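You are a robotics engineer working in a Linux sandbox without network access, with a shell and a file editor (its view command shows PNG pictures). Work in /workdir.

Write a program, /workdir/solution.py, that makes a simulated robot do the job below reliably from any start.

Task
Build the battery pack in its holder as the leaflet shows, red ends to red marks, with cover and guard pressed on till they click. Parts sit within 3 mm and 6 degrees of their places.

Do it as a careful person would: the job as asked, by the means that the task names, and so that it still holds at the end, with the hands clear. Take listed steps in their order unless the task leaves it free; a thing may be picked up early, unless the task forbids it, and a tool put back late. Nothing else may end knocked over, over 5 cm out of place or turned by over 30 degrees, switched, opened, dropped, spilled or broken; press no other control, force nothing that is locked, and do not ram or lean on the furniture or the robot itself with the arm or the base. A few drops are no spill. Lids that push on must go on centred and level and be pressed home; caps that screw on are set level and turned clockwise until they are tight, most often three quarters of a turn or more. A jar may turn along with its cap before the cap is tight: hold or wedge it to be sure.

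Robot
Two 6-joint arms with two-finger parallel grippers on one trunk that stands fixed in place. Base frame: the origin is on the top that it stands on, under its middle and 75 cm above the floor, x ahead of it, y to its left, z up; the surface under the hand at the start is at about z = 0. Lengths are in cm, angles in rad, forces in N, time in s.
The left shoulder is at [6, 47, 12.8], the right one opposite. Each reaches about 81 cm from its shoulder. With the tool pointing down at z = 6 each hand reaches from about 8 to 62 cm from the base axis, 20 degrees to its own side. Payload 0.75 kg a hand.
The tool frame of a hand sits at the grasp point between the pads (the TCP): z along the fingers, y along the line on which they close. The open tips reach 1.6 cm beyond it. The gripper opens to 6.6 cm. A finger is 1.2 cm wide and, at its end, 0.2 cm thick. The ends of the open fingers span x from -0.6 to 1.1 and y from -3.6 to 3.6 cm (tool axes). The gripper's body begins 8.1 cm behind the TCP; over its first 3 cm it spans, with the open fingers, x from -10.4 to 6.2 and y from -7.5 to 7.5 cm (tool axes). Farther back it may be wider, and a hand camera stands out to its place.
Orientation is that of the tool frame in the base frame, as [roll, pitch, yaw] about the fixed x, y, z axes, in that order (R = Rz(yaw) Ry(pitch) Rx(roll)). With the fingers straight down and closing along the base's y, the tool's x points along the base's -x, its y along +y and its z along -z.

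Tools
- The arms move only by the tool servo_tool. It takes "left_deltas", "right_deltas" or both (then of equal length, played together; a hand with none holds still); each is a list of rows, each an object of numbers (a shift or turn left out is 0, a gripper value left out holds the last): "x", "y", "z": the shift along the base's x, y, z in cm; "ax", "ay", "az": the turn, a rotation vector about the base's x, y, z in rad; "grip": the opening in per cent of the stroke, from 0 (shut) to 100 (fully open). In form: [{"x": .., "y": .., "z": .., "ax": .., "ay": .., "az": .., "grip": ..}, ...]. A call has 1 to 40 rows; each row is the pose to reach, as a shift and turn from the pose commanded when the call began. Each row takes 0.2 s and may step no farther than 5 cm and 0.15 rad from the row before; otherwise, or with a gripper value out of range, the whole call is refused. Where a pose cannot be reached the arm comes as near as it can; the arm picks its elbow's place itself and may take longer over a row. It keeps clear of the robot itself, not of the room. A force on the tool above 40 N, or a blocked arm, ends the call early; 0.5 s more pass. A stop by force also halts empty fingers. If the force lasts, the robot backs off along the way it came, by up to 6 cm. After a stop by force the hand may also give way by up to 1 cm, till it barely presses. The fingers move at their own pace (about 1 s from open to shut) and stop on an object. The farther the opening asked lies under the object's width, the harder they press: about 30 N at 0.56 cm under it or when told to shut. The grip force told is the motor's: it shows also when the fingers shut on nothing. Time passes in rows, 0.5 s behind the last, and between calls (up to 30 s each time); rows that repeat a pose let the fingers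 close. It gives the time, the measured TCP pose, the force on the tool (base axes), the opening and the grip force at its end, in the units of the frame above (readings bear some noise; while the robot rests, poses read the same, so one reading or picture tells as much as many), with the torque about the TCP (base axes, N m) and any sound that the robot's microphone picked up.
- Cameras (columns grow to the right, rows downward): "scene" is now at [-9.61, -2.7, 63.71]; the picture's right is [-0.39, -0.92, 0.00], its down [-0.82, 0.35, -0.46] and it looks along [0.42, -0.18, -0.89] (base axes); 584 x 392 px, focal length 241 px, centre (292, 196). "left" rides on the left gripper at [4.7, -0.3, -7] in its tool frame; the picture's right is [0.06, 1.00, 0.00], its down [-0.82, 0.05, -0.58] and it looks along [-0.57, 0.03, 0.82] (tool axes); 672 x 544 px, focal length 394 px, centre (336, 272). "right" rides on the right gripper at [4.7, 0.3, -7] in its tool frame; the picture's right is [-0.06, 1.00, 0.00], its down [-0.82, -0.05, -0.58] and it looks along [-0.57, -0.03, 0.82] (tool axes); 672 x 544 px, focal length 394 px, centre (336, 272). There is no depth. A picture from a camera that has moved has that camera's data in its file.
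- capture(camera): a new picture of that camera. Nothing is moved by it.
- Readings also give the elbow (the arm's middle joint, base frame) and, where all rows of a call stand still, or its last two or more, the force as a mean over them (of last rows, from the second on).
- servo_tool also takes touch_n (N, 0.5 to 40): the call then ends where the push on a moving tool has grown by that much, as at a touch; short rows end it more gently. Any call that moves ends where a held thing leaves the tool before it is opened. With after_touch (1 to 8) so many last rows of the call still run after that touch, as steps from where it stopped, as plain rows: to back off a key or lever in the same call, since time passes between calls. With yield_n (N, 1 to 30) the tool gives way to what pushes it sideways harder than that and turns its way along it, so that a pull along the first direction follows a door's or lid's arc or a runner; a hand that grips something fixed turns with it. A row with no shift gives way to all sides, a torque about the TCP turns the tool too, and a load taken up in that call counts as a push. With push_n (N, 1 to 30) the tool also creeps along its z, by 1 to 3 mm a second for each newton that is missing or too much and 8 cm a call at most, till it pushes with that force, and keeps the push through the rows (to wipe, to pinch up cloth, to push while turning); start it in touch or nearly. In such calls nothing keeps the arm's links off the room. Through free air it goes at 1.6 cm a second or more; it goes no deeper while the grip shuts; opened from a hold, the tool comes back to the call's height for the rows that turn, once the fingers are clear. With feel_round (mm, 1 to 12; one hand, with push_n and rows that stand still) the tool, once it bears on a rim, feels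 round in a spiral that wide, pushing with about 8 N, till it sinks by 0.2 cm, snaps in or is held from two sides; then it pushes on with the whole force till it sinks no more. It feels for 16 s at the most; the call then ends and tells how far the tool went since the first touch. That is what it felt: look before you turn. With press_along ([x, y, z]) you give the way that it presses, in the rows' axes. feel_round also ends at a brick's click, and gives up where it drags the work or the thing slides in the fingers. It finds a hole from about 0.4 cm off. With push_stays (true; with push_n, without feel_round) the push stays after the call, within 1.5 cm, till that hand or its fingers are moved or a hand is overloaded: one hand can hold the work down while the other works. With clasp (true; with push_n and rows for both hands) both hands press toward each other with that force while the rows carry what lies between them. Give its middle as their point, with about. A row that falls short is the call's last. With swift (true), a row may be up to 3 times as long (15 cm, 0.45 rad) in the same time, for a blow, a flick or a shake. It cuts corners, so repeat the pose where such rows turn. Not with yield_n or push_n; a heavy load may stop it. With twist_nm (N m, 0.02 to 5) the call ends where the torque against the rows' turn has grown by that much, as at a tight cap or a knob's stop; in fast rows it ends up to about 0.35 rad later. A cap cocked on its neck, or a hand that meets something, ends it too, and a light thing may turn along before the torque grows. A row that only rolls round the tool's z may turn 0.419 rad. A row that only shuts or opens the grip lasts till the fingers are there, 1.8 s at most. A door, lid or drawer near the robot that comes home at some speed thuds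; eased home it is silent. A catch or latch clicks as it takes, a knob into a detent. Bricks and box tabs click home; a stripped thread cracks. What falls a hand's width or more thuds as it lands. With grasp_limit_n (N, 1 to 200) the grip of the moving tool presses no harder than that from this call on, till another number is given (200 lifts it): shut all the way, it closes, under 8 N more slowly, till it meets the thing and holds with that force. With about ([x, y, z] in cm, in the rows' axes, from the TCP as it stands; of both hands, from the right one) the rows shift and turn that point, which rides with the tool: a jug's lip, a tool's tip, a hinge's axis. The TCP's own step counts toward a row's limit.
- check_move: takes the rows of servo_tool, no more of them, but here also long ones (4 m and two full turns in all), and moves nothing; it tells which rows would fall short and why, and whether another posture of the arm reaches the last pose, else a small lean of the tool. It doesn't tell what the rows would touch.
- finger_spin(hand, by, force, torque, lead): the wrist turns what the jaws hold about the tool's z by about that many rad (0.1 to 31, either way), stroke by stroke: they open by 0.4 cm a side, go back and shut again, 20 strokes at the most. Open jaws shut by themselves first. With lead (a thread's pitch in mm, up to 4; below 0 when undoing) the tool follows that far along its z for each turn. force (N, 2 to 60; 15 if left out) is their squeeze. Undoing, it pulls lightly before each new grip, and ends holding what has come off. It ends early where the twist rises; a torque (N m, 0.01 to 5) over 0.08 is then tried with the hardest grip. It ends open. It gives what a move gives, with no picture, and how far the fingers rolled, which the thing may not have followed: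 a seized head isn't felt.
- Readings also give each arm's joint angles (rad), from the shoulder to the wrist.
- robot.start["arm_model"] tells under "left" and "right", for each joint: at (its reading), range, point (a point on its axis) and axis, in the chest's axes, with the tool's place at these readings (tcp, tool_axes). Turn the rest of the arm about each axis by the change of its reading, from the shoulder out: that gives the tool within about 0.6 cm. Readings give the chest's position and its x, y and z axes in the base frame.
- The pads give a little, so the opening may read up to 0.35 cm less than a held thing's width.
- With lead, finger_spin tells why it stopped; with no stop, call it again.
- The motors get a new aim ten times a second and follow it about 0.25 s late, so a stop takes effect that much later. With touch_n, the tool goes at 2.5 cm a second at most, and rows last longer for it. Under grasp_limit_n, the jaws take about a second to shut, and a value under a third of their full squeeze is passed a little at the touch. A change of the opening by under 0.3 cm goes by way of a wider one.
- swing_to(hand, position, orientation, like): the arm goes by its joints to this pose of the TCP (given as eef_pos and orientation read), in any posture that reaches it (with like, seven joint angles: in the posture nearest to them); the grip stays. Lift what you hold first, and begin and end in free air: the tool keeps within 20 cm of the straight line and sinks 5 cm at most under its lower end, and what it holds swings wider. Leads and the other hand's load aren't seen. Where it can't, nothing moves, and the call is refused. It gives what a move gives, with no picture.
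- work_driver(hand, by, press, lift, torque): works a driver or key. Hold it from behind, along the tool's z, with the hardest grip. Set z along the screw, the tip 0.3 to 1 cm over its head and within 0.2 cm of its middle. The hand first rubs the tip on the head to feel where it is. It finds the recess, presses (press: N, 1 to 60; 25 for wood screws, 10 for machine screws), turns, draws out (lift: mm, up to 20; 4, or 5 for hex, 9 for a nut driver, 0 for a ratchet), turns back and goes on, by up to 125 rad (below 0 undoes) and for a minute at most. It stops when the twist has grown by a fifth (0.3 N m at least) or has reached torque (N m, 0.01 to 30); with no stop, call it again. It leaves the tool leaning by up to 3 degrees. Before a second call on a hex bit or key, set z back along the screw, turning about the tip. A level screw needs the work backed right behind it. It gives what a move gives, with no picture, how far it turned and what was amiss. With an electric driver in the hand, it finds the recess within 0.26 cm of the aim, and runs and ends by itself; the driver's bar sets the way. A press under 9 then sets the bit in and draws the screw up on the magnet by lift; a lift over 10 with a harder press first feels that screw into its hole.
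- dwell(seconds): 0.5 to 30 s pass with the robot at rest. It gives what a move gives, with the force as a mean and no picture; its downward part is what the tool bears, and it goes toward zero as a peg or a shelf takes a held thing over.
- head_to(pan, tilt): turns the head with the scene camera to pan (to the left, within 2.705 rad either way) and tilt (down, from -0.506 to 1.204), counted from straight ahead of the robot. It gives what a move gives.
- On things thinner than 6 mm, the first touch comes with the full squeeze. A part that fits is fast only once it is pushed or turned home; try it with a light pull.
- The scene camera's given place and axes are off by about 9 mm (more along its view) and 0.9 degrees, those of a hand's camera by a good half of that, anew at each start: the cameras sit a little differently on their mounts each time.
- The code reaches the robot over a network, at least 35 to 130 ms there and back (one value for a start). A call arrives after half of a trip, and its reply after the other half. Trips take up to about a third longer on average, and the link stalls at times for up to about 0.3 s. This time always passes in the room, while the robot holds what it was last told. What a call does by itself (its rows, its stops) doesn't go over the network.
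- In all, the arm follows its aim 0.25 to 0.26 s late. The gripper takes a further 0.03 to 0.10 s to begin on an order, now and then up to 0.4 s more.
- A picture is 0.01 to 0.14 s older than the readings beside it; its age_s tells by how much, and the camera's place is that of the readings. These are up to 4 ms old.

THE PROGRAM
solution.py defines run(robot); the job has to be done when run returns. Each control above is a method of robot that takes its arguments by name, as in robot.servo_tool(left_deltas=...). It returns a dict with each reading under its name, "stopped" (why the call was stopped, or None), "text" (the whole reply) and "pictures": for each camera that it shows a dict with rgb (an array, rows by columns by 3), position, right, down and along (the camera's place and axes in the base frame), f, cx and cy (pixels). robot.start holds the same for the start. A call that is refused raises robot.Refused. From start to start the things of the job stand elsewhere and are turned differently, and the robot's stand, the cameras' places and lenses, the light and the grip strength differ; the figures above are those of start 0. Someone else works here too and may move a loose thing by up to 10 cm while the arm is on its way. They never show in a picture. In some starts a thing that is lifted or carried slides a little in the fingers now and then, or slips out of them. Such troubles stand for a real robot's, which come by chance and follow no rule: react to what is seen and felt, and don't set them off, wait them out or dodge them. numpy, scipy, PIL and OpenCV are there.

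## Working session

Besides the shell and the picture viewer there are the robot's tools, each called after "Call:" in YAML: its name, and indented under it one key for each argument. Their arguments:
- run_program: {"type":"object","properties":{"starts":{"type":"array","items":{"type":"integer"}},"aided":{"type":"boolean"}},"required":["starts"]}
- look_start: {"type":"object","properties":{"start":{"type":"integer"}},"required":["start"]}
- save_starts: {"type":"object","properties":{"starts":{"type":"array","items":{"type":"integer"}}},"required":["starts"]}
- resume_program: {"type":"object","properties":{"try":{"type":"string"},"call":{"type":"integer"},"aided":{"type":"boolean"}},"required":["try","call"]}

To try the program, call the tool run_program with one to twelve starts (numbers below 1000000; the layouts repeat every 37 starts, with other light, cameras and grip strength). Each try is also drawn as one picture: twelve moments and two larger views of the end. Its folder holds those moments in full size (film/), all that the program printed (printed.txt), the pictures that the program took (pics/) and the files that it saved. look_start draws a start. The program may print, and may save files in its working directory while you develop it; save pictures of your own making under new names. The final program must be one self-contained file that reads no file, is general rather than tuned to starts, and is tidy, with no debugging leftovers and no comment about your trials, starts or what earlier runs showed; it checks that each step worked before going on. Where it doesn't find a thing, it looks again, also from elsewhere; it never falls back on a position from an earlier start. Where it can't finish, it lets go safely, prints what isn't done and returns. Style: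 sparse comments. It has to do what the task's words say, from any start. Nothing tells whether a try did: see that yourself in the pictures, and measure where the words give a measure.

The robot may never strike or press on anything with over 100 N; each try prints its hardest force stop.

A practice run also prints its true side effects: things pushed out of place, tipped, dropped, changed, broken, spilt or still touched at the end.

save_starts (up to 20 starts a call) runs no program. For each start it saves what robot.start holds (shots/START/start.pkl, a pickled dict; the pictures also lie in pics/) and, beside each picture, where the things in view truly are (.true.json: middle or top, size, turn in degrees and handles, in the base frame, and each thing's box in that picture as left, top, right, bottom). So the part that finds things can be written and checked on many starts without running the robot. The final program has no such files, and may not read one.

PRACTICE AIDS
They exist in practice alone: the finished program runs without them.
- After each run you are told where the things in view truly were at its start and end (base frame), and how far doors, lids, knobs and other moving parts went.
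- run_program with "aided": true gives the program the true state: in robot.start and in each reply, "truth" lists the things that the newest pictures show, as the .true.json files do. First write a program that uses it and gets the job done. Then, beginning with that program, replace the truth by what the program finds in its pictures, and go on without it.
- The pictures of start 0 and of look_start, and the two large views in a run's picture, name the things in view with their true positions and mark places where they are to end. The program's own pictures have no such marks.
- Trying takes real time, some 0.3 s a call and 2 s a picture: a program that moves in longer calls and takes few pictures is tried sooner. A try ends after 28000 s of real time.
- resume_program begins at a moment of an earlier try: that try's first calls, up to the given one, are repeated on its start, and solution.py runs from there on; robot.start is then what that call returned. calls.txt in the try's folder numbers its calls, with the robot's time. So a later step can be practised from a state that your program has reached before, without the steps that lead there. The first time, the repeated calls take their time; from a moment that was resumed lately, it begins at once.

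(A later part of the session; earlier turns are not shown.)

Call:
run_program:
  starts: [1]

```text
start 1: the program ran to its end; ended at 615 s after 487 calls; force stops 0; side effects: none; picture: runs/012_start1/film.png
truly, at the start (base frame, cm): battery cell middle [22.8, 33.8, 1.7], turned -82.0 degrees; battery cell middle [23.5, 29.2, 1.7], turned -82.0 degrees; battery cell middle [24.1, 24.6, 1.7], turned -82.0 degrees; battery cell middle [24.8, 20.1, 1.7], turned -82.0 degrees; battery cell middle [25.4, 15.5, 1.7], turned -82.0 degrees; cell clamp middle [34.2, 35.4, 0.5], turned -116.0 degrees; circuit board middle [41.3, -3.5, 1.0], turned 63.0 degrees; pack cover middle [23.9, -29.2, 2.8], turned 47.0 degrees; terminal guard middle [26.3, -42.3, 0.8], turned 27.0 degrees; lower pack case middle [27.0, -4.0, 3.3], turned -90.0 degrees; cell cradle middle [24.1, 24.7, 0.6], turned -82.0 degrees; battery pack leaflet middle [52.8, 29.0, 13.3], turned -93.0 degrees; stereo camera leaflet middle [59.1, -28.0, 13.3], turned 90.0 degrees
truly, at the end (base frame, cm): battery cell middle [26.9, -4.0, 2.9], turned 90.0 degrees; battery cell middle [27.0, -1.8, 2.9], turned -90.0 degrees; battery cell middle [27.0, -6.3, 2.9], turned 90.0 degrees; battery cell middle [27.0, 0.4, 2.9], turned 90.0 degrees; battery cell middle [26.9, -8.6, 3.3], turned -88.0 degrees; cell clamp middle [27.0, -4.0, 4.6], turned 90.0 degrees; circuit board middle [18.7, -2.7, 1.0], turned -90.0 degrees; pack cover middle [27.0, -4.0, 4.8], turned -90.0 degrees; terminal guard middle [27.0, -4.0, 7.1], turned -90.0 degrees; cell cradle middle [24.1, 24.6, 0.6], turned -82.0 degrees; battery pack leaflet middle [52.8, 29.0, 13.3], turned -93.0 degrees; stereo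 camera leaflet middle [59.1, -28.0, 13.3], turned 90.0 degrees
  -0.04  0.06 -0.05  0.22  0.16]
 574.0   calib right chi 3.4 local [-0.   -0.03  0.05 -0.04  0.17  0.15]
 577.7   creep [ 0.08  0.04 -0.53 -0.1   0.09  0.08] F [-1.5 -1.6  0.9] w 3.78
 578.7   creep [ 0.01 -0.07 -0.52 -0.39  0.25  0.13] F [0.8 1.2 3. ] w 3.78
 579.8   creep [ 0.05 -0.03 -0.04 -0.    0.05 -0.22] F [-1.3 -0.1  1.7] w 3.78
 579.8 held guard q=0.74 n=164 f061_089 at [26.41 -3.33  7.94] d [ 0.    0.   -0.    0.03 -0.12  0.03]
 579.8 case q=0.60 n=246 f061_090 at [26.41 -3.36  0.08] d [-0.03 -0.02  0.08 -0.06 -0.09  0.29]
 579.8   calib right chi 4.0 local [-0.02 -0.02  0.07 -0.06 -0.07  0.26]
 579.8   settle 0 [-0.01 -0.02 -0.01 -0.05 -0.09 -0.1 ]
 582.4   creep [-0.03 -0.03 -0.34 -0.06 -0.14 -0.2 ] F [0.4 1.4 1.8] w 3.78
 583.4   creep [-0.03  0.06 -0.   -0.03  0.08  0.25] F [1.5 2.1 4.8] w 3.78
 584.5   creep [-0.06  0.03 -1.78 -0.14  0.19  0.36] F [1.2 0.7 7.2] w 3.78
 585.5   creep [-0.11  0.08 -1.48 -0.15  0.26  0.28] F [1.  2.  2.9] w 3.78
 586.6   creep [-0.11  0.03 -1.18 -0.03  0.16  0.31] F [0.8 0.7 2.2] w 3.78
 587.6   creep [-0.1   0.06 -0.92 -0.15  0.28  0.22] F [1.1 3.  3.9] w 3.78
 588.7   creep [-0.09  0.08 -0.76 -0.26  0.28  0.24] F [1.2 1.7 2.4] w 3.78
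 589.7 REPLY None ['heard: snap']
 589.7   creep [-0.1   0.02 -0.56 -0.31  0.28  0.25] F [1.7 2.9 3.7] w 3.78
 590.8   creep [-0.1   0.02 -0.56 -0.31  0.28  0.25] F [ 0.7  1.1 11.4] w 3.78
 591.8   creep [-0.11  0.02 -0.55 -0.43  0.4   0.25] F [-0.3  1.8 15.4] w 3.78
 592.9   creep [-0.12  0.01 -0.55 -0.43  0.4   0.25] F [ 0.3  1.5 18. ] w 3.78
 593.9   creep [-0.13 -0.01 -0.55 -0.66  0.45  0.24] F [-1.4 -0.6 19.7] w 3.78
 595.0   creep [-0.15 -0.03 -0.54 -0.84  0.56  0.24] F [-0.2 -2.3 21.1] w 3.8
 596.0   creep [-0.16 -0.05 -0.52 -1.12  0.78  0.24] F [-2.3 -2.  24.2] w 3.8
 597.0   creep [-0.17 -0.06 -0.51 -1.25  0.84  0.13] F [-2.7 -3.3 27.5] w 3.8
 598.0   creep [-0.19 -0.06 -0.5  -1.36  0.95  0.24] F [-2.8 -5.8 30.7] w 3.8
 599.1   creep [-0.21 -0.06 -0.48 -1.42  1.06  0.25] F [-2.7 -6.5 33. ] w 3.8
 599.1 pushed guard [ 0.25  0.1  -0.12  1.39 -1.1  -0.25] [-2.7 -6.5 33. ] clicks 0
 599.1 peek guard q=0.70 n=164 f062_091 at [26.64 -3.25  6.09] d [ 0.19  0.09 -0.16  0.19  0.02 -0.18]
 606.5 case q=0.71 n=371 f063_092 at [26.51 -3.33  0.07] d [ 0.06 -0.01  0.07  0.24 -1.04  0.4 ]
 606.5   calib right chi 5.3 local [ 0.04 -0.    0.07  0.23 -0.84  0.38]
 606.5 inspect guard q=0.89 n=211 f063_093 at [26.65 -3.35  5.9 ] d [ 0.25 -0.01 -0.27 -1.87 -3.03 -1.02]
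 606.5 FAILED guard
```

```bash
cd /workdir; sed -n '/votes/,$p' $(ls -d runs/*|tail -1)/printed.txt | cut -c1-170 | head -90
```

```text
  81.8 votes [ 14. -15.  16. -14.  15.] parts [('cell', array([24.5, 24.9])), ('cell', array([24.9, 19.9])), ('cell', array([23.1, 34.1])), ('cell', array([23.7, 29.3])),
  81.8 plan cell left 1.57 pick [-0.   -2.8   1.19 -2.14 -2.14 -0.16] width 1.8 True
  95.8 locate cell q=0.97 n=111 f010_013 at [25.4  15.23  1.59] d [ 0.3  -0.34 -0.11  0.47 -0.    0.15]
  95.8 plan cell left 1.48 pick [-0.   -2.8   1.19 -2.14 -2.14 -0.16] width 1.8 True
  99.1 locate cell q=0.89 n=68 f011_014 at [25.46 15.27  1.67] d [-0.03  0.06  0.07  0.19 -0.02  0.06]
 101.5   settle 1 [ 0.04 -0.02  0.05 -0.3  -0.04  0.12]
 102.6   creep [ 0.28  0.42 -2.04  0.83  0.4   0.08] F [ 0.1 -1.2  2.8] w 2.79
 103.6   creep [ 0.22  0.02 -1.53  0.11 -0.08  0.1 ] F [ 1.5 -1.   3.3] w 2.79
 104.7   creep [ 0.23  0.06 -0.89 -0.11 -0.28 -0.36] F [ 0.1 -1.5  3.7] w 2.79
 105.7   creep [ 0.03  0.02 -0.35 -0.1   0.15  0.08] F [-0.1 -1.   2.9] w 2.79
 106.8   creep [-0.01  0.01  0.05 -0.21  0.15  0.22] F [-0.4 -1.1  3.3] w 2.79
 108.6 grasp cell left -0.05 width 1.69 [-0.02 -0.01  0.13 -0.04  0.17  0.24]
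 115.8 held cell q=0.84 n=63 f012_015 at [26.98 -8.57  6.51] d [-0.03 -0.09  0.21  0.15  0.01  0.33]
 115.8 case q=0.79 n=255 f012_016 at [26.89 -4.36 -0.03] d [-0.01 -0.09 -0.03  0.14 -0.05 -0.04]
 115.8   calib left chi 2.2 local [-0.01 -0.03 -0.03  0.11 -0.02 -0.  ]
 117.5   creep [ 0.2   0.05 -1.97  0.49 -0.03  0.16] F [ 1.6 -6.5  1.4] w 1.69
 118.5   creep [ 0.1   0.06 -1.91  0.6  -0.03  0.19] F [ 0.6 -4.8  1.1] w 1.69
 119.6   creep [ 0.02 -0.09 -1.38 -0.4  -0.08 -0.07] F [-3.3 14.  -1.9] w 1.69
 120.6   creep [-0.    0.04 -0.9   0.11  0.03  0.14] F [ 1.4 -5.8  2.6] w 1.69
 121.7   creep [-0.04  0.05 -0.47  0.27  0.14 -0.12] F [ 0.2 -3.3  2.3] w 1.69
 122.7   creep [-0.08 -0.06 -0.08 -0.01  0.03 -0.15] F [-1.5  2.9  0.2] w 1.69
 123.8   creep [-0.06 -0.08  0.03 -0.12 -0.03 -0.18] F [-2.7  9.2 -0.6] w 1.69
 123.8 held cell q=0.75 n=65 f013_017 at [27.26 -8.68  4.34] d [ 0.    0.06 -0.1   4.13 -0.01 -0.05]
 123.8 case q=0.75 n=216 f013_018 at [26.92 -4.35 -0.02] d [-0.   -0.02 -0.02  0.12  0.03  0.06]
 123.8   calib left chi 2.4 local [-0.   -0.02 -0.01  0.08  0.02  0.05]
 126.3   settle 2 [ 0.03 -0.01  0.01 -0.12 -0.17  0.03]
 127.3   creep [-0.01 -0.04 -0.49 -0.29 -0.23 -0.07] F [-1.   4.1 -1. ] w 1.69
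 128.3   creep [-0.05  0.05  0.16  0.16 -0.06 -0.03] F [  4.2 -14.9   1.7] w 1.69
 129.4   slide [ 0.03  0.23  0.62  5.89 -0.1   0.11] [  3.3 -14.1  -0.1]
 130.4   slide [-0.08 -0.07  0.62  5.66  0.3   0.15] [ 2.4 -9.7 -1.6]
 131.7   level [-0.13 -0.19  0.83  3.27  0.02 -0.01] [ 0.   6.1 -0.1]
 132.7   level [ 0.09 -0.42  0.97 -0.09 -0.55 -0.04] [-4.6 14.2 -1.2]
 132.7 peek cell q=0.83 n=66 f014_019 at [26.49 -8.85  4.03] d [ 0.11 -0.35  1.08  2.23 -0.39  0.09]
 140.1 case q=0.86 n=646 f015_020 at [26.95 -4.33  0.03] d [ 0.02  0.    0.03 -0.27 -0.38 -0.  ]
 140.1   calib left chi 3.0 local [ 0.01  0.01  0.03 -0.22 -0.29 -0.01]
 140.1 inspect cell q=0.80 n=106 f015_021 at [26.58 -8.82  3.3 ] d [ 0.1  -0.3   0.31 -5.77  0.02  2.9 ]
 140.1 FAILED cell
 140.1 plan cell left 0.67 pick [-0.   -1.83  1.2  -2.22  2.22  0.  ] width 1.8 True
 145.8 locate cell q=0.84 n=122 f016_022 at [24.78 19.77  1.6 ] d [ 0.19 -0.18  0.01 -0.27  0.03 -0.01]
 145.8 plan cell left 0.66 pick [-0.   -1.83  1.2  -2.22  2.22  0.  ] width 1.8 True
 148.0 locate cell q=0.82 n=123 f017_023 at [24.79 19.74  1.64] d [-0.03 -0.01  0.05 -0.16  0.05  0.04]
 151.3   settle 1 [ 0.1  -0.09  0.09 -0.24 -0.16  0.29]
 152.4   creep [-0.1   0.17 -2.07  0.39  0.21 -0.12] F [-1.1 -0.4  2.5] w 2.79
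 153.4   creep [-0.05  0.16 -1.54  0.33  0.21 -0.14] F [0.2 0.1 3.5] w 2.79
 154.6   creep [ 0.11 -0.02 -0.87  0.13 -0.02  0.35] F [-0.1 -1.   2.4] w 2.79
 155.6   creep [ 0.04  0.02 -0.26 -0.16 -0.11  0.04] F [ 0.7 -0.2  2.4] w 2.79
 156.7   creep [-0.05  0.06 -0.01 -0.05 -0.15 -0.08] F [ 0.7 -0.7  2.9] w 2.79
 158.5 grasp cell left 0.01 width 1.69 [-0.13  0.01  0.01 -0.09  0.14 -0.2 ]
 170.3 held cell q=0.85 n=94 f018_024 at [27.05  0.05  6.69] d [ 0.02 -0.14  0.16 -1.6  -0.02 -0.04]
 170.3 case q=0.79 n=462 f018_025 at [26.93 -4.32 -0.05] d [ 0.01  0.01 -0.05  0.01 -0.12 -0.02]
 170.3   calib left chi 3.1 local [ 0.01  0.01 -0.04  0.   -0.1  -0.02]
 172.9   creep [ 0.05 -0.05 -1.91  0.19  0.2  -0.01] F [ 1.8 -3.3  1.6] w 1.69
 173.9   creep [ 0.03  0.04 -1.68  0.64  0.32  0.15] F [ 0.5 -2.3  2.6] w 1.69
 175.0   creep [ 0.08 -0.06 -1.18 -0.04  0.04  0.06] F [-2.1  2.9  1.1] w 1.69
 176.0   creep [ 0.01  0.1  -0.88  0.13  0.16  0.13] F [-0.1 -1.2  2.1] w 1.69
 177.1   creep [ 0.06 -0.01 -0.38 -0.39 -0.07 -0.12] F [-0.2  0.3  1.6] w 1.69
 178.1   creep [ 0.    0.04  0.06  0.12 -0.12 -0.19] F [ 1.5 -2.7  1.9] w 1.69
 178.1 held cell q=0.88 n=95 f019_026 at [27.21  0.03  4.39] d [-0.    0.   -0.    0.19  0.02 -0.02]
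 178.1 case q=0.84 n=381 f019_027 at [26.93 -4.3  -0.06] d [ 0.    0.04 -0.06  0.15 -0.28  0.06]
 178.1   calib left chi 3.5 local [ 0.01  0.03 -0.06  0.14 -0.23  0.06]
 182.7   settle 3 [ 0.05 -0.24  0.16 -0.67 -0.22 -0.08]
 183.7   creep [ 0.03  0.14 -0.66  0.25  0.17  0.2 ] F [0.  4.1 0.5] w 1.69
 184.7   creep [-0.02  0.23 -0.59  0.53  0.23  0.23] F [ 0.9 -2.2  1.7] w 1.69
 185.8   creep [ 0.04  0.07 -0.45  0.13  0.18  0.11] F [-0.3  2.1  0.3] w 1.69
 186.8   creep [ 0.07  0.05 -0.28  0.07  0.06 -0.01] F [ 0.2 -1.6  2.7] w 1.69
 187.9   creep [ 0.06  0.01 -0.04  0.07  0.07 -0.02] F [-0.6 -1.9  5.7] w 1.69
 188.9   slide [ 0.02  0.19  0.82  5.8  -0.13  0.02] [ 1.4 -3.2  9.3]
 190.0   slide [ 0.    0.19  0.83  6.02 -0.22  0.19] [ 1.9 -1.9  9.1]
 191.1   level [-0.18 -0.21  0.7   2.72 -0.13  0.24] [-0.4  5.8  2.1]
 192.2   level [-0.17 -0.19  0.57  0.22  0.35 -0.1 ] [-1.5  9.4  5.4]
 192.2 peek cell q=0.71 n=95 f020_028 at [26.72  0.25  3.5 ] d [-0.16 -0.24  0.59  0.38  0.48  0.03]
 198.8 case q=0.85 n=807 f021_029 at [26.9  -4.33  0.  ] d [-0.02  0.01  0.   -0.19 -0.23 -0.1 ]
 198.8   calib left chi 3.7 local [-0.02  0.01 -0.   -0.16 -0.2  -0.09]
 198.8 inspect cell q=0.85 n=118 f021_030 at [26.61  0.08  3.28] d [ 0.01 -0.32  0.35 -3.12 -0.01 -0.31]
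 198.8 FAILED cell
 198.8 plan cell left 0.32 pick [ 0.    0.6   1.19  2.14 -2.14  0.16] width 1.8 True
 204.7 locate cell q=0.94 n=108 f022_031 at [24.29 24.3   1.67] d [ 0.5  -0.1   0.07 -0.29  0.01  0.09]
 204.7 plan cell left 0.32 pick [ 0.    0.6   1.19  2.14 -2.14  0.16] width 1.8 True
 207.1 locate cell q=0.96 n=108 f023_032 at [24.25 24.31  1.68] d [-0.02 -0.03  0.01 -0.59 -0.01 -0.03]
 208.4   settle 0 [-0.01 -0.01  0.03 -0.13  0.23  0.13]
 209.5   creep [-0.29 -0.05 -1.61  0.19 -0.17 -0.23] F [ 0.3 -0.2  2.9] w 2.77
 210.5   creep [-0.29 -0.02 -1.05  0.05 -0.07 -0.23] F [ 1.3 -0.5  3.9] w 2.77
 211.6   creep [-0.02 -0.05 -0.49 -0.08 -0.07  0.05] F [0.  0.  3.4] w 2.77
 212.6   creep [-0.07 -0.02 -0.01 -0.09 -0.    0.03] F [ 1.6 -1.1  3.1] w 2.77
 214.6 grasp cell left 0.02 width 1.69 [-0.   -0.02  0.05 -0.14 -0.12  0.04]
 227.2 held cell q=0.84 n=77 f024_033 at [27.13 -6.47  6.31] d [ 0.02 -0.01  0.02 -0.76 -0.03  0.24]
 227.2 case q=0.76 n=451 f024_034 at [26.92 -4.33 -0.02] d [ 0.01  0.01 -0.02  0.    0.05 -0.02]
 227.2   calib left chi 3.7 local [ 0.01  0.01 -0.02  0.    0.04 -0.02]
 228.8   creep [ 0.25  0.05 -1.69  0.16  0.4  -0.04] F [-0.1 -0.8 -1.2] w 1.69
 229.9   creep [-0.03  0.04 -1.56  0.44 -0.22 -0.02] F [ 0.8 -5.3  0.8] w 1.69
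```

```bash
cd /workdir; ls; wc -l src/* dev/*; ls runs; cat src/a_geom.py src/b_models.py
```

```text
dev
pics
runs
shots
solution.py
src
start0
tmp
    76 src/a_geom.py
    87 src/b_models.py
   241 src/c_vision.py
    57 src/d_parts.py
   276 src/e_arm.py
   498 src/f_job.py
    20 dev/armfit.py
    29 dev/armfit2.py
    24 dev/armfit3.py
   112 dev/ba.py
    22 dev/ba_case.py
    15 dev/ba_case2.py
    42 dev/ba_parts.py
    69 dev/base0.py
    11 dev/build.py
    10 dev/col.py
    13 dev/env.py
    25 dev/fing.py
    44 dev/fing2.py
    64 dev/hooks.py
    25 dev/kin0.py
    18 dev/lay.py
    12 dev/mont.py
   198 dev/old_b_vision.py
    21 dev/t1.py
    12 dev/t_col.py
    16 dev/t_spot.py
     7 dev/t_tab.py
  2044 total
002_start1
004_start0
005_start1
006_start1
007_start2
008_start0
009_start27
010_start1
011_start1
012_start1
"""Builds the battery pack: five cells, clamp, circuit board, cover and terminal guard.

Lengths are in cm. Poses are 4 x 4 matrices. Parts are found by colour and then measured by fitting
solid models to the edges in the hand cameras' pictures.
"""
import copy
import itertools
from collections import namedtuple

import cv2
import numpy as np
from scipy.spatial.transform import Rotation

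PI = np.pi


def turn(x=0.0, y=0.0, z=0.0):
    T = np.eye(4)
    T[:3, :3] = cv2.Rodrigues(np.array([x, y, z], float))[0]
    return T


def shift(x=0.0, y=0.0, z=0.0):
    T = np.eye(4)
    T[:3, 3] = x, y, z
    return T


def inv(T):
    U = np.eye(4)
    U[:3, :3] = T[:3, :3].T
    U[:3, 3] = -T[:3, :3].T @ T[:3, 3]
    return U


def to_pose(v):
    return shift(*v[:3]) @ turn(*v[3:])


def to_vector(T):
    return np.r_[T[:3, 3], Rotation.from_matrix(T[:3, :3]).as_rotvec()]


def gap(A, B):
    """Shift and rotation vector, in base axes, that lead from pose A to pose B."""
    return np.r_[B[:3, 3] - A[:3, 3], Rotation.from_matrix(B[:3, :3] @ A[:3, :3].T).as_rotvec()]


def moved(T, v):
    U = turn(*v[3:]) @ T
    U[:3, 3] = T[:3, 3] + v[:3]
    return U


def apply(T, points):
    return np.asarray(points, float) @ T[:3, :3].T + T[:3, 3]


def flat(x, y, yaw, z=0.0):
    return shift(x, y, z) @ turn(z=yaw)


def yaw_of(T):
    return np.arctan2(T[1, 0], T[0, 0])


def wrap(angle, period=2 * PI):
    return (angle + period / 2) % period - period / 2


def norm(v):
    return np.linalg.norm(v, axis=-1)


def unit(v):
    return v / np.maximum(norm(v), 1e-9)[..., None]


# ---------------------------------------------------------------- solid models

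TABLE, BLACK, WHITE, WOOD, RED, TEAL, GREEN, GREY, YELLOW, STEEL, HOLE = range(11)
PAINT = np.array([(225, 188, 125), (42, 36, 30), (228, 208, 168), (215, 168, 100), (200, 55, 40), (60, 140, 115),
                  (45, 105, 55), (175, 155, 115), (235, 175, 25), (170, 155, 130), (70, 58, 40)], float)


def span(s):
    return sorted(s) if np.ndim(s) else (-s, s)


def box(x, y, z, paint, bevel=0.0, axis=-1, edges=True):
    """A box, or with an axis the cylinder inside it. Each span is a pair of limits or a half width."""
    spans = np.array([span(s) for s in (x, y, z)], float)
    return spans[:, 0], spans[:, 1], paint, bevel, axis, edges


def disc(x, y, radius, z, paint, **more):
    return box((x - radius, x + radius), (y - radius, y + radius), z, paint, axis=2, **more)


class Model:
    def __init__(self, solids, spacing=0.197):
        self.solids = solids
        self.low, self.high, self.paint, _, self.axis, _ = (np.array(c) for c in zip(*solids))
        self.middle, self.half = (self.high.max(0) + self.low.min(0)) / 2, (self.high.max(0) - self.low.min(0)) / 2
        self.corners = self.middle + self.half * list(itertools.product((-1, 1), repeat=3))
        rows = [r for s in solids if s[5] for r in self.edge_rows(s, spacing)]
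        self.point, self.tangent, self.side_a, self.side_b, self.bevel, self.radius = (
            np.concatenate([np.broadcast_to(r[k], r[0].shape if k < 4 else len(r[0])) for r in rows]) for k in range(6))

    @staticmethod
    def edge_rows(solid, spacing):
        low, high, _, bevel, axis, _ = solid
        mid, half, e = (low + high) / 2, (high - low) / 2, np.eye(3)
        for i in range(3) if axis < 0 else [axis]:
            j, k = (i + 1) % 3, (i + 2) % 3
            count = int(2 * half[i] / spacing)
            line = mid + np.outer((np.arange(count) + 0.5) / max(count, 1) * 2 - 1, e[i] * (half[i] - bevel))
            for s in (-1, 1):
                if axis < 0:
                    for t in (-1, 1):
                        yield line + s * half[j] * e[j] + t * half[k] * e[k], e[i], s * e[j], t * e[k], bevel, 0.0
                    continue
                yield line, e[i], s * e[j], s * e[j], 0.0, s * half[j]
                if s > 0 or half[i] > 0.1:
                    a = np.linspace(0, 2 * PI, max(16, int(2 * PI * half[j] / spacing)), endpoint=False)
                    out = np.outer(np.cos(a), e[j]) + np.outer(np.sin(a), e[k])
                    yield mid + s * half[i] * e[i] + half[j] * out, np.cross(e[i], out), out, s * e[i], bevel, 0.0

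    def outline(self, eye):
        """The edge points as seen from eye: for sharp solids, and with their bevels."""
        ray = eye - self.point
        across = unit(np.cross(self.tangent, ray))
        sharp = self.point + across * self.radius[:, None]
        out = self.side_a + self.side_b
        crease = ((ray * self.side_a).sum(1) > 0) & ((ray * self.side_b).sum(1) > 0)
        bulge = np.where(crease[:, None], unit(out), across * np.sign((across * out).sum(1))[:, None])
        return sharp, sharp + (bulge - out) * self.bevel[:, None]

    def cast(self, eye, rays):
        """Depth, paint and face normal of the first hit of each ray."""
        rays = np.where(np.abs(rays) < 1e-9, 1e-9, rays)
        depth, paint, normal = np.full(len(rays), np.inf), np.zeros(len(rays), int), np.zeros((len(rays), 3))
        for low, high, colour, axis in zip(self.low, self.high, self.paint, self.axis):
            t0, t1 = (low - eye) / rays, (high - eye) / rays
            enter, leave = np.minimum(t0, t1), np.maximum(t0, t1)
            hit = np.flatnonzero((enter.max(1) < leave.min(1)) & (leave.min(1) > 0) & (enter.max(1) < depth))
            if not len(hit):
                continue
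            enter, leave, d = enter[hit], leave[hit], rays[hit]
            face = np.eye(3)[enter.argmax(1)] * -np.sign(d)
            t, good = enter.max(1), np.ones(len(hit), bool)
            if axis >= 0:
                keep = np.arange(3) != axis
                o, r = (eye - (low + high) / 2) * keep, (high - low)[(axis + 1) % 3] / 2
                a, b = ((d * keep) ** 2).sum(1), d @ o
                root = b * b - a * (o @ o - r * r)
                near, far = (-b - np.sqrt(np.abs(root))) / a, (-b + np.sqrt(np.abs(root))) / a
                t = np.maximum(near, enter[:, axis])
                good = (root > 0) & (t < np.minimum(far, leave[:, axis])) & (t < depth[hit])
                face = np.where((near > enter[:, axis])[:, None], (o + d * keep * t[:, None]) / r, face)
            hit = hit[good]
            depth[hit], paint[hit], normal[hit] = t[good], colour, face[good]
        return depth, paint, normal
```

```bash
cd /workdir; cat src/c_vision.py src/d_parts.py
```

```text
# ---------------------------------------------------------------- pictures

def ramp(v, zero, one):
    return np.clip((v - zero) / (one - zero), 0, 1)


def tone(colour):
    """Colour relative to the table's, with brightness counting a third, since shadows change it."""
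    return colour - colour.mean(-1, keepdims=True) * (2 / 3)


def table_colour(pixels, known):
    """The lit table's colour among these pixels; known is its colour in an earlier picture, if any."""
    r, g, b = pixels.T
    if known is None:
        like, known = (g > 0.7 * r) & (g < 1.02 * r) & (b > 0.4 * r) & (b < 0.8 * r), PAINT[TABLE]
    else:
        like = norm(unit(pixels / known) - unit(np.ones(3))) < 0.035
    like &= (r > 80) & (r < 253)
    if like.sum() < 600:
        return known
    return np.median(pixels[like & (r >= np.percentile(r[like], 40))], axis=0)


class View:
    """A picture with its camera pose; blind marks the pixels that show the hand's own fingers."""

    def __init__(self, picture, table=None):
        rgb = np.asarray(picture['rgb'], np.float32)
        self.f, self.centre = picture['f'], np.array([picture['cx'], picture['cy']]) - 0.5
        self.pose = shift(*picture['position'])
        axes = np.column_stack([picture[k] for k in ('right', 'down', 'along')])
        self.pose[:3, :3] = Rotation.from_matrix(axes).as_matrix()
        self.blind = np.zeros(rgb.shape[:2], np.uint8)
        smooth = cv2.GaussianBlur(rgb, (0, 0), 0.7)
        self.table = table_colour(smooth[::4, ::4].reshape(-1, 3), table)
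        self.relative = smooth / self.table.astype(np.float32)
        self.tones = tone(self.relative)

    def likeness(self):
        """For each paint, how much each pixel looks like it, from 0 to 1."""
        r, g, b = np.moveaxis(self.relative, 2, 0)
        light = (r + g + b) / 3
        blue, red, yellow = (b - r) / (b + r + 0.1), (r - g) / (r + g + 0.1), (g - b) / (g + b + 0.1)
        neutral = ramp(np.abs(red), 0.2, 0.1)
        greenish = ramp(red, -0.07, -0.14) * ramp(g, 0.15, 0.3)
        maps = {WHITE: neutral * ramp(blue, 0.025, 0.06) * ramp(light, 0.35, 0.5),
                BLACK: neutral * ramp(light, 0.5, 0.35),
                RED: ramp(red, 0.12, 0.26) * ramp(yellow, 0.3, 0.2),
                TEAL: greenish * ramp(yellow, 0.01, -0.03),
                GREEN: greenish * ramp(yellow, -0.06, -0.025),
                YELLOW: ramp(yellow, 0.2, 0.35) * ramp(np.abs(red), 0.3, 0.2)}
        return {paint: np.where(self.blind, 0.5, m).astype(np.float32) for paint, m in maps.items()}

    def pixels(self, in_camera):
        return in_camera[..., :2] / np.maximum(in_camera[..., 2:], 1e-3) * self.f + self.centre

    def project(self, points):
        return self.pixels(apply(inv(self.pose), points))

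    def sees(self, uv, margin=2):
        h, w = self.blind.shape
        u, v = np.round(np.clip(uv, -1, 9999)).astype(int).T
        inside = (u >= margin) & (u < w - margin) & (v >= margin) & (v < h - margin)
        return inside & (self.blind[np.clip(v, 0, h - 1), np.clip(u, 0, w - 1)] == 0)

    def sample(self, layer, uv):
        uv = uv.astype(np.float32)
        return cv2.remap(layer, uv[..., 0], uv[..., 1], cv2.INTER_LINEAR, borderMode=cv2.BORDER_REPLICATE)

    def from_above(self, layer, plane, step, size, unseen):
        """The layer resampled on a square grid in the xy plane of the given frame."""
        T = inv(self.pose) @ plane
        K = np.array([[self.f, 0, self.centre[0]], [0, self.f, self.centre[1]], [0, 0, 1]])
        return cv2.warpPerspective(layer, K @ (T[:3, [0, 1, 3]] * [step, step, 1]), (size, size),
                                   flags=cv2.WARP_INVERSE_MAP | cv2.INTER_LINEAR, borderValue=unseen)

    def expect(self, scene, uv):
        """Depth, paint and tone that the scene, a list of (model, pose), gives at these pixels."""
        rays = np.column_stack([(uv - self.centre) / self.f, np.ones(len(uv))])
        depth, paint, up = np.full(len(uv), np.inf), np.zeros(len(uv), int), np.ones(len(uv))
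        for model, pose in scene:
            T = inv(pose) @ self.pose
            d, p, n = model.cast(T[:3, 3], rays @ T[:3, :3].T)
            nearer = d < depth
            depth[nearer], paint[nearer], up[nearer] = d[nearer], p[nearer], n[nearer] @ pose[2, :3]
        shade = 0.62 + 0.38 * np.clip(up, 0, 1)
        return depth, paint, tone(PAINT[paint] * shade[:, None] / PAINT[TABLE])


def peak_offsets(score, rise, s):
    """Per row, the place of the best score refined on the rise, and that rise."""
    score[:, 1:-1] *= (rise[:, 1:-1] >= rise[:, 2:]) & (rise[:, 1:-1] >= rise[:, :-2])
    best, rows = score[:, 1:-1].argmax(1) + 1, np.arange(len(score))
    a, b, c = rise[rows, best - 1], rise[rows, best], rise[rows, best + 1]
    offset = s[best] + 0.25 * np.clip((c - a) / np.maximum(2 * b - a - c, 1e-6), -1, 1)
    return offset, b * (score[rows, best] > 0)


class Outline:
    """Points of a rigid thing that are matched to edges in a picture, each along its normal there."""
    view = points = normal = target = weight = None

    def misses(self, T):
        return (self.view.pixels(apply(T, self.points)) * self.normal).sum(1) - self.target

    def slopes(self, T):
        """Derivative of the misses by a small motion of the thing in its own frame."""
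        p = apply(T, self.points)
        g = np.column_stack([self.normal, -(self.normal * p[:, :2]).sum(1) / p[:, 2]]) * self.view.f / p[:, 2:]
        g = g @ T[:3, :3]
        return np.column_stack([g, np.cross(self.points, g)])


class Edges(Outline):
    """The edges of a model that should show in a view, matched within reach pixels."""

    def __init__(self, view, model, pose, others, reach):
        self.view = view
        T = inv(view.pose) @ pose
        sharp, exact = model.outline(inv(T)[:3, 3])
        p = apply(T, sharp)
        uv = view.pixels(p)
        along = view.pixels(p + 0.01 * model.tangent @ T[:3, :3].T) - uv
        normal = unit(along)[:, ::-1] * [1, -1]
        index = np.flatnonzero((p[:, 2] > 1) & (norm(along) * p[:, 2] > 0.002 * view.f)
                               & view.sees(uv + 3 * normal) & view.sees(uv - 3 * normal))
        probes = uv[index, None] + np.array([-2.5, -0.4, 0.4, 2.5])[:, None] * normal[index, None]
        depth, paint, colour = view.expect([(model, pose), *others], probes.reshape(-1, 2))
        depth, paint, sides = depth.reshape(-1, 4), paint.reshape(-1, 4), colour.reshape(-1, 4, 3)[:, 1:3]
        shown = np.abs(depth[:, 1:3].min(1) - p[index, 2]) < 0.12 + 0.5 * np.abs(model.radius[index])
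        clean = (paint[:, 0] == paint[:, 1]) & (paint[:, 2] == paint[:, 3])
        keep = shown & clean & (norm(sides[:, 1] - sides[:, 0]) > 0.07)
        self.points, self.normal = exact[index[keep]], normal[index[keep]]
        self.target, self.weight = np.zeros(keep.sum()), np.zeros(keep.sum())
        if keep.any():
            self.match(view.pixels(apply(T, self.points)), sides[keep], reach)

    def match(self, uv, sides, reach):
        view, step = self.view, sides[:, 1] - sides[:, 0]
        s = np.arange(-reach - 3, reach + 3.1, 0.5)
        line = uv[:, None] + s[:, None] * self.normal[:, None]
        across = self.normal[:, None, ::-1] * [1, -1]
        tones = sum(view.sample(view.tones, line + k * across) for k in (-1.2, 0, 1.2)) / 3
        rise = ((tones[:, 7:-5] - tones[:, 5:-7]) * unit(step)[:, None]).sum(2)
        alike = (unit(tones[:, 10:-2] - tones[:, 2:-10]) * unit(step)[:, None]).sum(2) > 0.45
        wrong = norm(tones[:, 1:-11] - sides[:, :1]) + norm(tones[:, 11:-1] - sides[:, 1:])
        score = np.sqrt(np.maximum(rise, 0)) * np.exp(-(wrong / 0.5) ** 2 - 0.7 * (s[6:-6] / reach) ** 2) * alike
        score *= view.sees(line[:, 6:-6].reshape(-1, 2)).reshape(score.shape)
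        offset, strength = peak_offsets(score, rise, s[6:-6])
        self.target = (uv * self.normal).sum(1) + offset
        self.weight = (strength > 0.06 * norm(step)) * np.clip(strength / 0.04, 0, 1) ** 2


FINGER = np.array([(-2.168, 0.566, -4.0), (-0.113, 0.0, 1.6), (0.856, 0.0, 1.64), (0.856, 0.18, 1.64), (1.595, 1.746, -2.0)])


def finger_outlines(opening):
    return [(FINGER + [0, opening / 2, 0]) * [1, side, 1] for side in (-1, 1)]


class FingerEdges(Outline):
    """The silhouettes of the hand's own fingers; T is the tool's pose in the camera."""

    def __init__(self, view, T, opening, reach):
        self.view = view
        points, ahead = [], []
        for side, corners in zip((-1, 1), finger_outlines(opening)):
            for a, count in ((0, 30), (1, 10), (3, 30)):
                run = corners[a + 1] - corners[a]
                points.append(corners[a] + np.linspace(0.06, 0.94, count)[:, None] * run)
                ahead.append(points[-1] + 0.01 * side * run)
        self.points = np.vstack(points)
        uv = view.pixels(apply(T, self.points))
        self.normal = unit(view.pixels(apply(T, np.vstack(ahead))) - uv)[:, ::-1] * [1, -1]
        s = np.arange(-reach - 3, reach + 3.1, 0.5)
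        light = view.sample(view.relative, uv[:, None] + s[:, None] * self.normal[:, None]).mean(2)
        rise = light[:, 7:-5] - light[:, 5:-7]
        offset, strength = peak_offsets(rise * (light[:, :-12] < 0.45) * (light[:, 12:] > 0.6), rise, s[6:-6])
        self.target = (uv * self.normal).sum(1) + offset
        self.weight = 1.0 * ((strength > 0.1) & view.sees(uv, 8))


def hide_fingers(view, T, opening):
    for corners in finger_outlines(opening):
        uv = view.pixels(apply(T, corners))
        inner, outer = uv[0] + 600 * unit(uv[0] - uv[1]), uv[4] + 600 * unit(uv[4] - uv[3])
        cv2.fillPoly(view.blind, [np.round(np.vstack([inner, uv, outer])).astype(np.int32)], 1)
    view.blind = cv2.dilate(view.blind, np.ones((5, 5), np.uint8))


def adjust(outlines, T, prior, stiffness, reach):
    """Moves the pose T onto the matched edges, held toward the prior; gives it and what the edges tell of it."""
    weight = np.concatenate([o.weight for o in outlines])
    for _ in range(4):
        miss = np.concatenate([o.misses(T) for o in outlines])
        slope = np.vstack([o.slopes(T) for o in outlines])
        w = weight / (1 + (miss / (0.3 * reach)) ** 2) ** 2 / max(1.0, 0.3 * reach) ** 2
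        told = (slope.T * w) @ slope
        T = T @ to_pose(-np.linalg.solve(told + stiffness, (slope.T * w) @ miss + stiffness @ to_vector(inv(prior) @ T)))
    return T, told


def spread(*sigma):
    return np.diag(1 / np.square(sigma))


Fit = namedtuple('Fit', 'pose quality count told')


def fit(view, model, pose, stiffness, others=(), reaches=(12, 7, 4, 2.5), prior=None):
    """The pose of a model in a view; quality is the share of its expected edges that are really there."""
    prior = inv(view.pose) @ (pose if prior is None else prior)
    for reach in reaches:
        edges = Edges(view, model, pose, others, reach)
        T, told = adjust([edges], inv(view.pose) @ pose, prior, stiffness, reach)
        pose = view.pose @ T
    hits = (np.abs(edges.misses(T)) < 1.2) & (edges.weight > 0)
    return Fit(pose, hits.sum() / (len(hits) + 4), len(hits), told)


def spot(view, kind, centre, radius, base=0.0, step=0.3):
    """Poses round centre where the colours look like this kind of thing lying at height base, best first."""
    maps, size, found = view.likeness(), int(2 * radius / step), []
    for yaw in np.arange(0, kind.period - 0.01, PI / 24):
        corner = flat(*centre, yaw, base) @ shift(-radius, -radius)
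        score = 1.0
        for paint, wanted, x, y, z in kind.patches:
            (x0, x1), (y0, y1) = span(x), span(y)
            layer = view.from_above(maps[paint], corner @ shift((x0 + x1) / 2, (y0 + y1) / 2, z), step, size, 0.5)
            share = cv2.blur(layer, (int((x1 - x0) / step) | 1, int((y1 - y0) / step) | 1))
            score = score * (share if wanted else 1 - 0.75 * share)
        peaks = (score > kind.least) & (score == cv2.dilate(score, np.ones((7, 7), np.uint8)))
        found += [(score[j, i], corner @ shift(i * step, j * step)) for j, i in zip(*np.nonzero(peaks))]
    poses = []
    for _, pose in sorted(found, key=lambda f: -f[0])[:2000]:
        if all(np.any(np.abs(apply(inv(p), pose[:3, 3])[:2]) > 1.5 * kind.model.half[:2]) for p in poses):
            poses.append(pose)
    return poses


# ---------------------------------------------------------------- the parts
# Each lies along its y axis with its origin under its middle; a cell's origin is on its axis.

PITCH, CELL_Z, CRADLE_Z, WALL_Z, POST_Z, PIN_Z, FLANGE_Z = 2.2, 2.95, 1.7, 2.9, 3.85, 5.3, 1.83
SLOTS = PITCH * np.arange(-2, 3)
MARK_X = 2.28

Kind = namedtuple('Kind', 'name model period patches least widths tip offsets', defaults=((), 0.0, (0.0,)))


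def case_solids():
    solids = [box(5.54, 10.29, (0, 1.2), WOOD), box(3.92, 7.1, (1.2, FLANGE_Z), BLACK),
              box(3.35, 5.4, (FLANGE_Z, 2.05), BLACK, edges=False)]
    for s, paint in ((-1, RED), (1, BLACK)):
        solids += [box((s * 3.95, s * 5.14), 6.11, (1.2, 1.67), WHITE), box(3.94, (s * 7.12, s * 8.3), (1.2, 1.67), WHITE),
                   box((s * 3.31, s * 3.44), 6.6, (FLANGE_Z, WALL_Z), BLACK),
                   box(3.31, (s * 5.37, s * 6.6), (FLANGE_Z, WALL_Z), BLACK),
                   box(1.19, (s * 5.57, s * 6.48), (WALL_Z, POST_Z), paint), disc(0, s * 6.0, 0.235, (POST_Z, 5.15), paint)]
        solids += [disc(x, s * 9.31, 0.4, (1.2, 1.21), STEEL) for x in (-3.95, 3.95)]
    return solids + [box(3.31, (y - 0.13, y + 0.13), (FLANGE_Z, WALL_Z), BLACK) for y in SLOTS[1:] - PITCH / 2]


def holes(z, paint):
    return [disc(0, y, 0.285, (z - 0.05, z + 0.002), paint) for y in (-6.0, 6.0)]


def rim(paint, x, y, z):
    """Strips round a part that must not show its paint."""
    return [(paint, False, *place, z) for s in (-1, 1)
            for place in (((s * (x + 0.5), s * (x + 1.2)), y), (x, (s * (y + 0.5), s * (y + 1.2))))]


CASE = Kind('case', Model(case_solids()), 2 * PI,
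            [(BLACK, True, 3.6, (-5, 6.8), 2.3), (RED, True, 0.9, (-6.3, -5.7), 3.6), (RED, False, 0.9, (5.7, 6.3), 3.6)]
            + rim(BLACK, 4.1, 7.3, 1.6), 0.15)
CELL = Kind('cell', Model([box(0.9, (-3.25, 1.72), 0.9, TEAL, 0.03, 1), box(0.9, (1.72, 3.25), 0.9, RED, 0.03, 1)]), 2 * PI,
            [(TEAL, True, 0.6, (-3.0, -0.8), 0.3), (TEAL, True, 0.6, (-0.8, 1.4), 0.3), (RED, True, 0.5, (2.0, 3.0), 0.3)], 0.4,
            widths=(1.8,), tip=-0.4, offsets=(0.0, -1.1, 1.1, -2.2, 2.2))
CLAMP = Kind('clamp', Model([box(1.2, 6.6, (0, 0.9), WHITE, 0.03)] + holes(0.9, HOLE)), PI,
             [(WHITE, True, 0.9, (0, 6.3), 0.8), (WHITE, True, 0.9, (-6.3, 0), 0.8)] + rim(WHITE, 1.3, 6.7, 0.5), 0.3,
             widths=(2.4,), tip=0.2, offsets=(0.0, -1.5, 1.5, -3.0, 3.0))
BOARD = Kind('board', Model([box(2.09, 6.6, (0, 0.17), GREEN), box(0.79, 1.09, (0.1, 2.0), BLACK, 0.05),
                             box(1.66, (-5.46, -4.06), (0.17, 0.41), RED)] + holes(0.17, TABLE)
                            + [box((x - r, x + r), (y - r, y + r), (0.17, 0.29), BLACK)
                               for x, y, r in ((0.7, -2.61, 0.4), (-0.91, 2.8, 0.4), (0.79, 4.5, 0.5))]), 2 * PI,
             [(GREEN, True, 1.8, (-3.8, 6.3), 0.2), (RED, True, 1.3, (-5.2, -4.3), 0.4)] + rim(GREEN, 2.1, 6.6, 0.1), 0.15,
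             widths=(1.58, 2.18), tip=0.55)
COVER = Kind('cover', Model([box(3.92, 7.1, (0, 3.78), GREY, 0.25), box(1.29, 1.58, (3.5, 5.58), BLACK, 0.13),
                             box(3.925, 3.49, (0.66, 3.03), HOLE, edges=False)]), PI,
             [(WHITE, True, 3.6, (2.5, 6.8), 3.8), (WHITE, True, 3.6, (-6.8, -2.5), 3.8), (BLACK, True, 1.0, 1.3, 5.5),
              (BLACK, False, 3.6, 6.8, 3.8)] + rim(WHITE, 4.0, 7.2, 3.8), 0.04,
             widths=(2.58, 3.16), tip=4.15)
GUARD = Kind('guard', Model([box(1.65, 1.95, (0, 1.55), YELLOW, 0.12)], 0.1), PI,
             [(YELLOW, True, 1.4, 1.7, 1.5)] + rim(YELLOW, 1.6, 1.9, 1.0), 0.2,
             widths=(3.3, 3.9), tip=0.3, offsets=(0.0, -1.0, 1.0))
```

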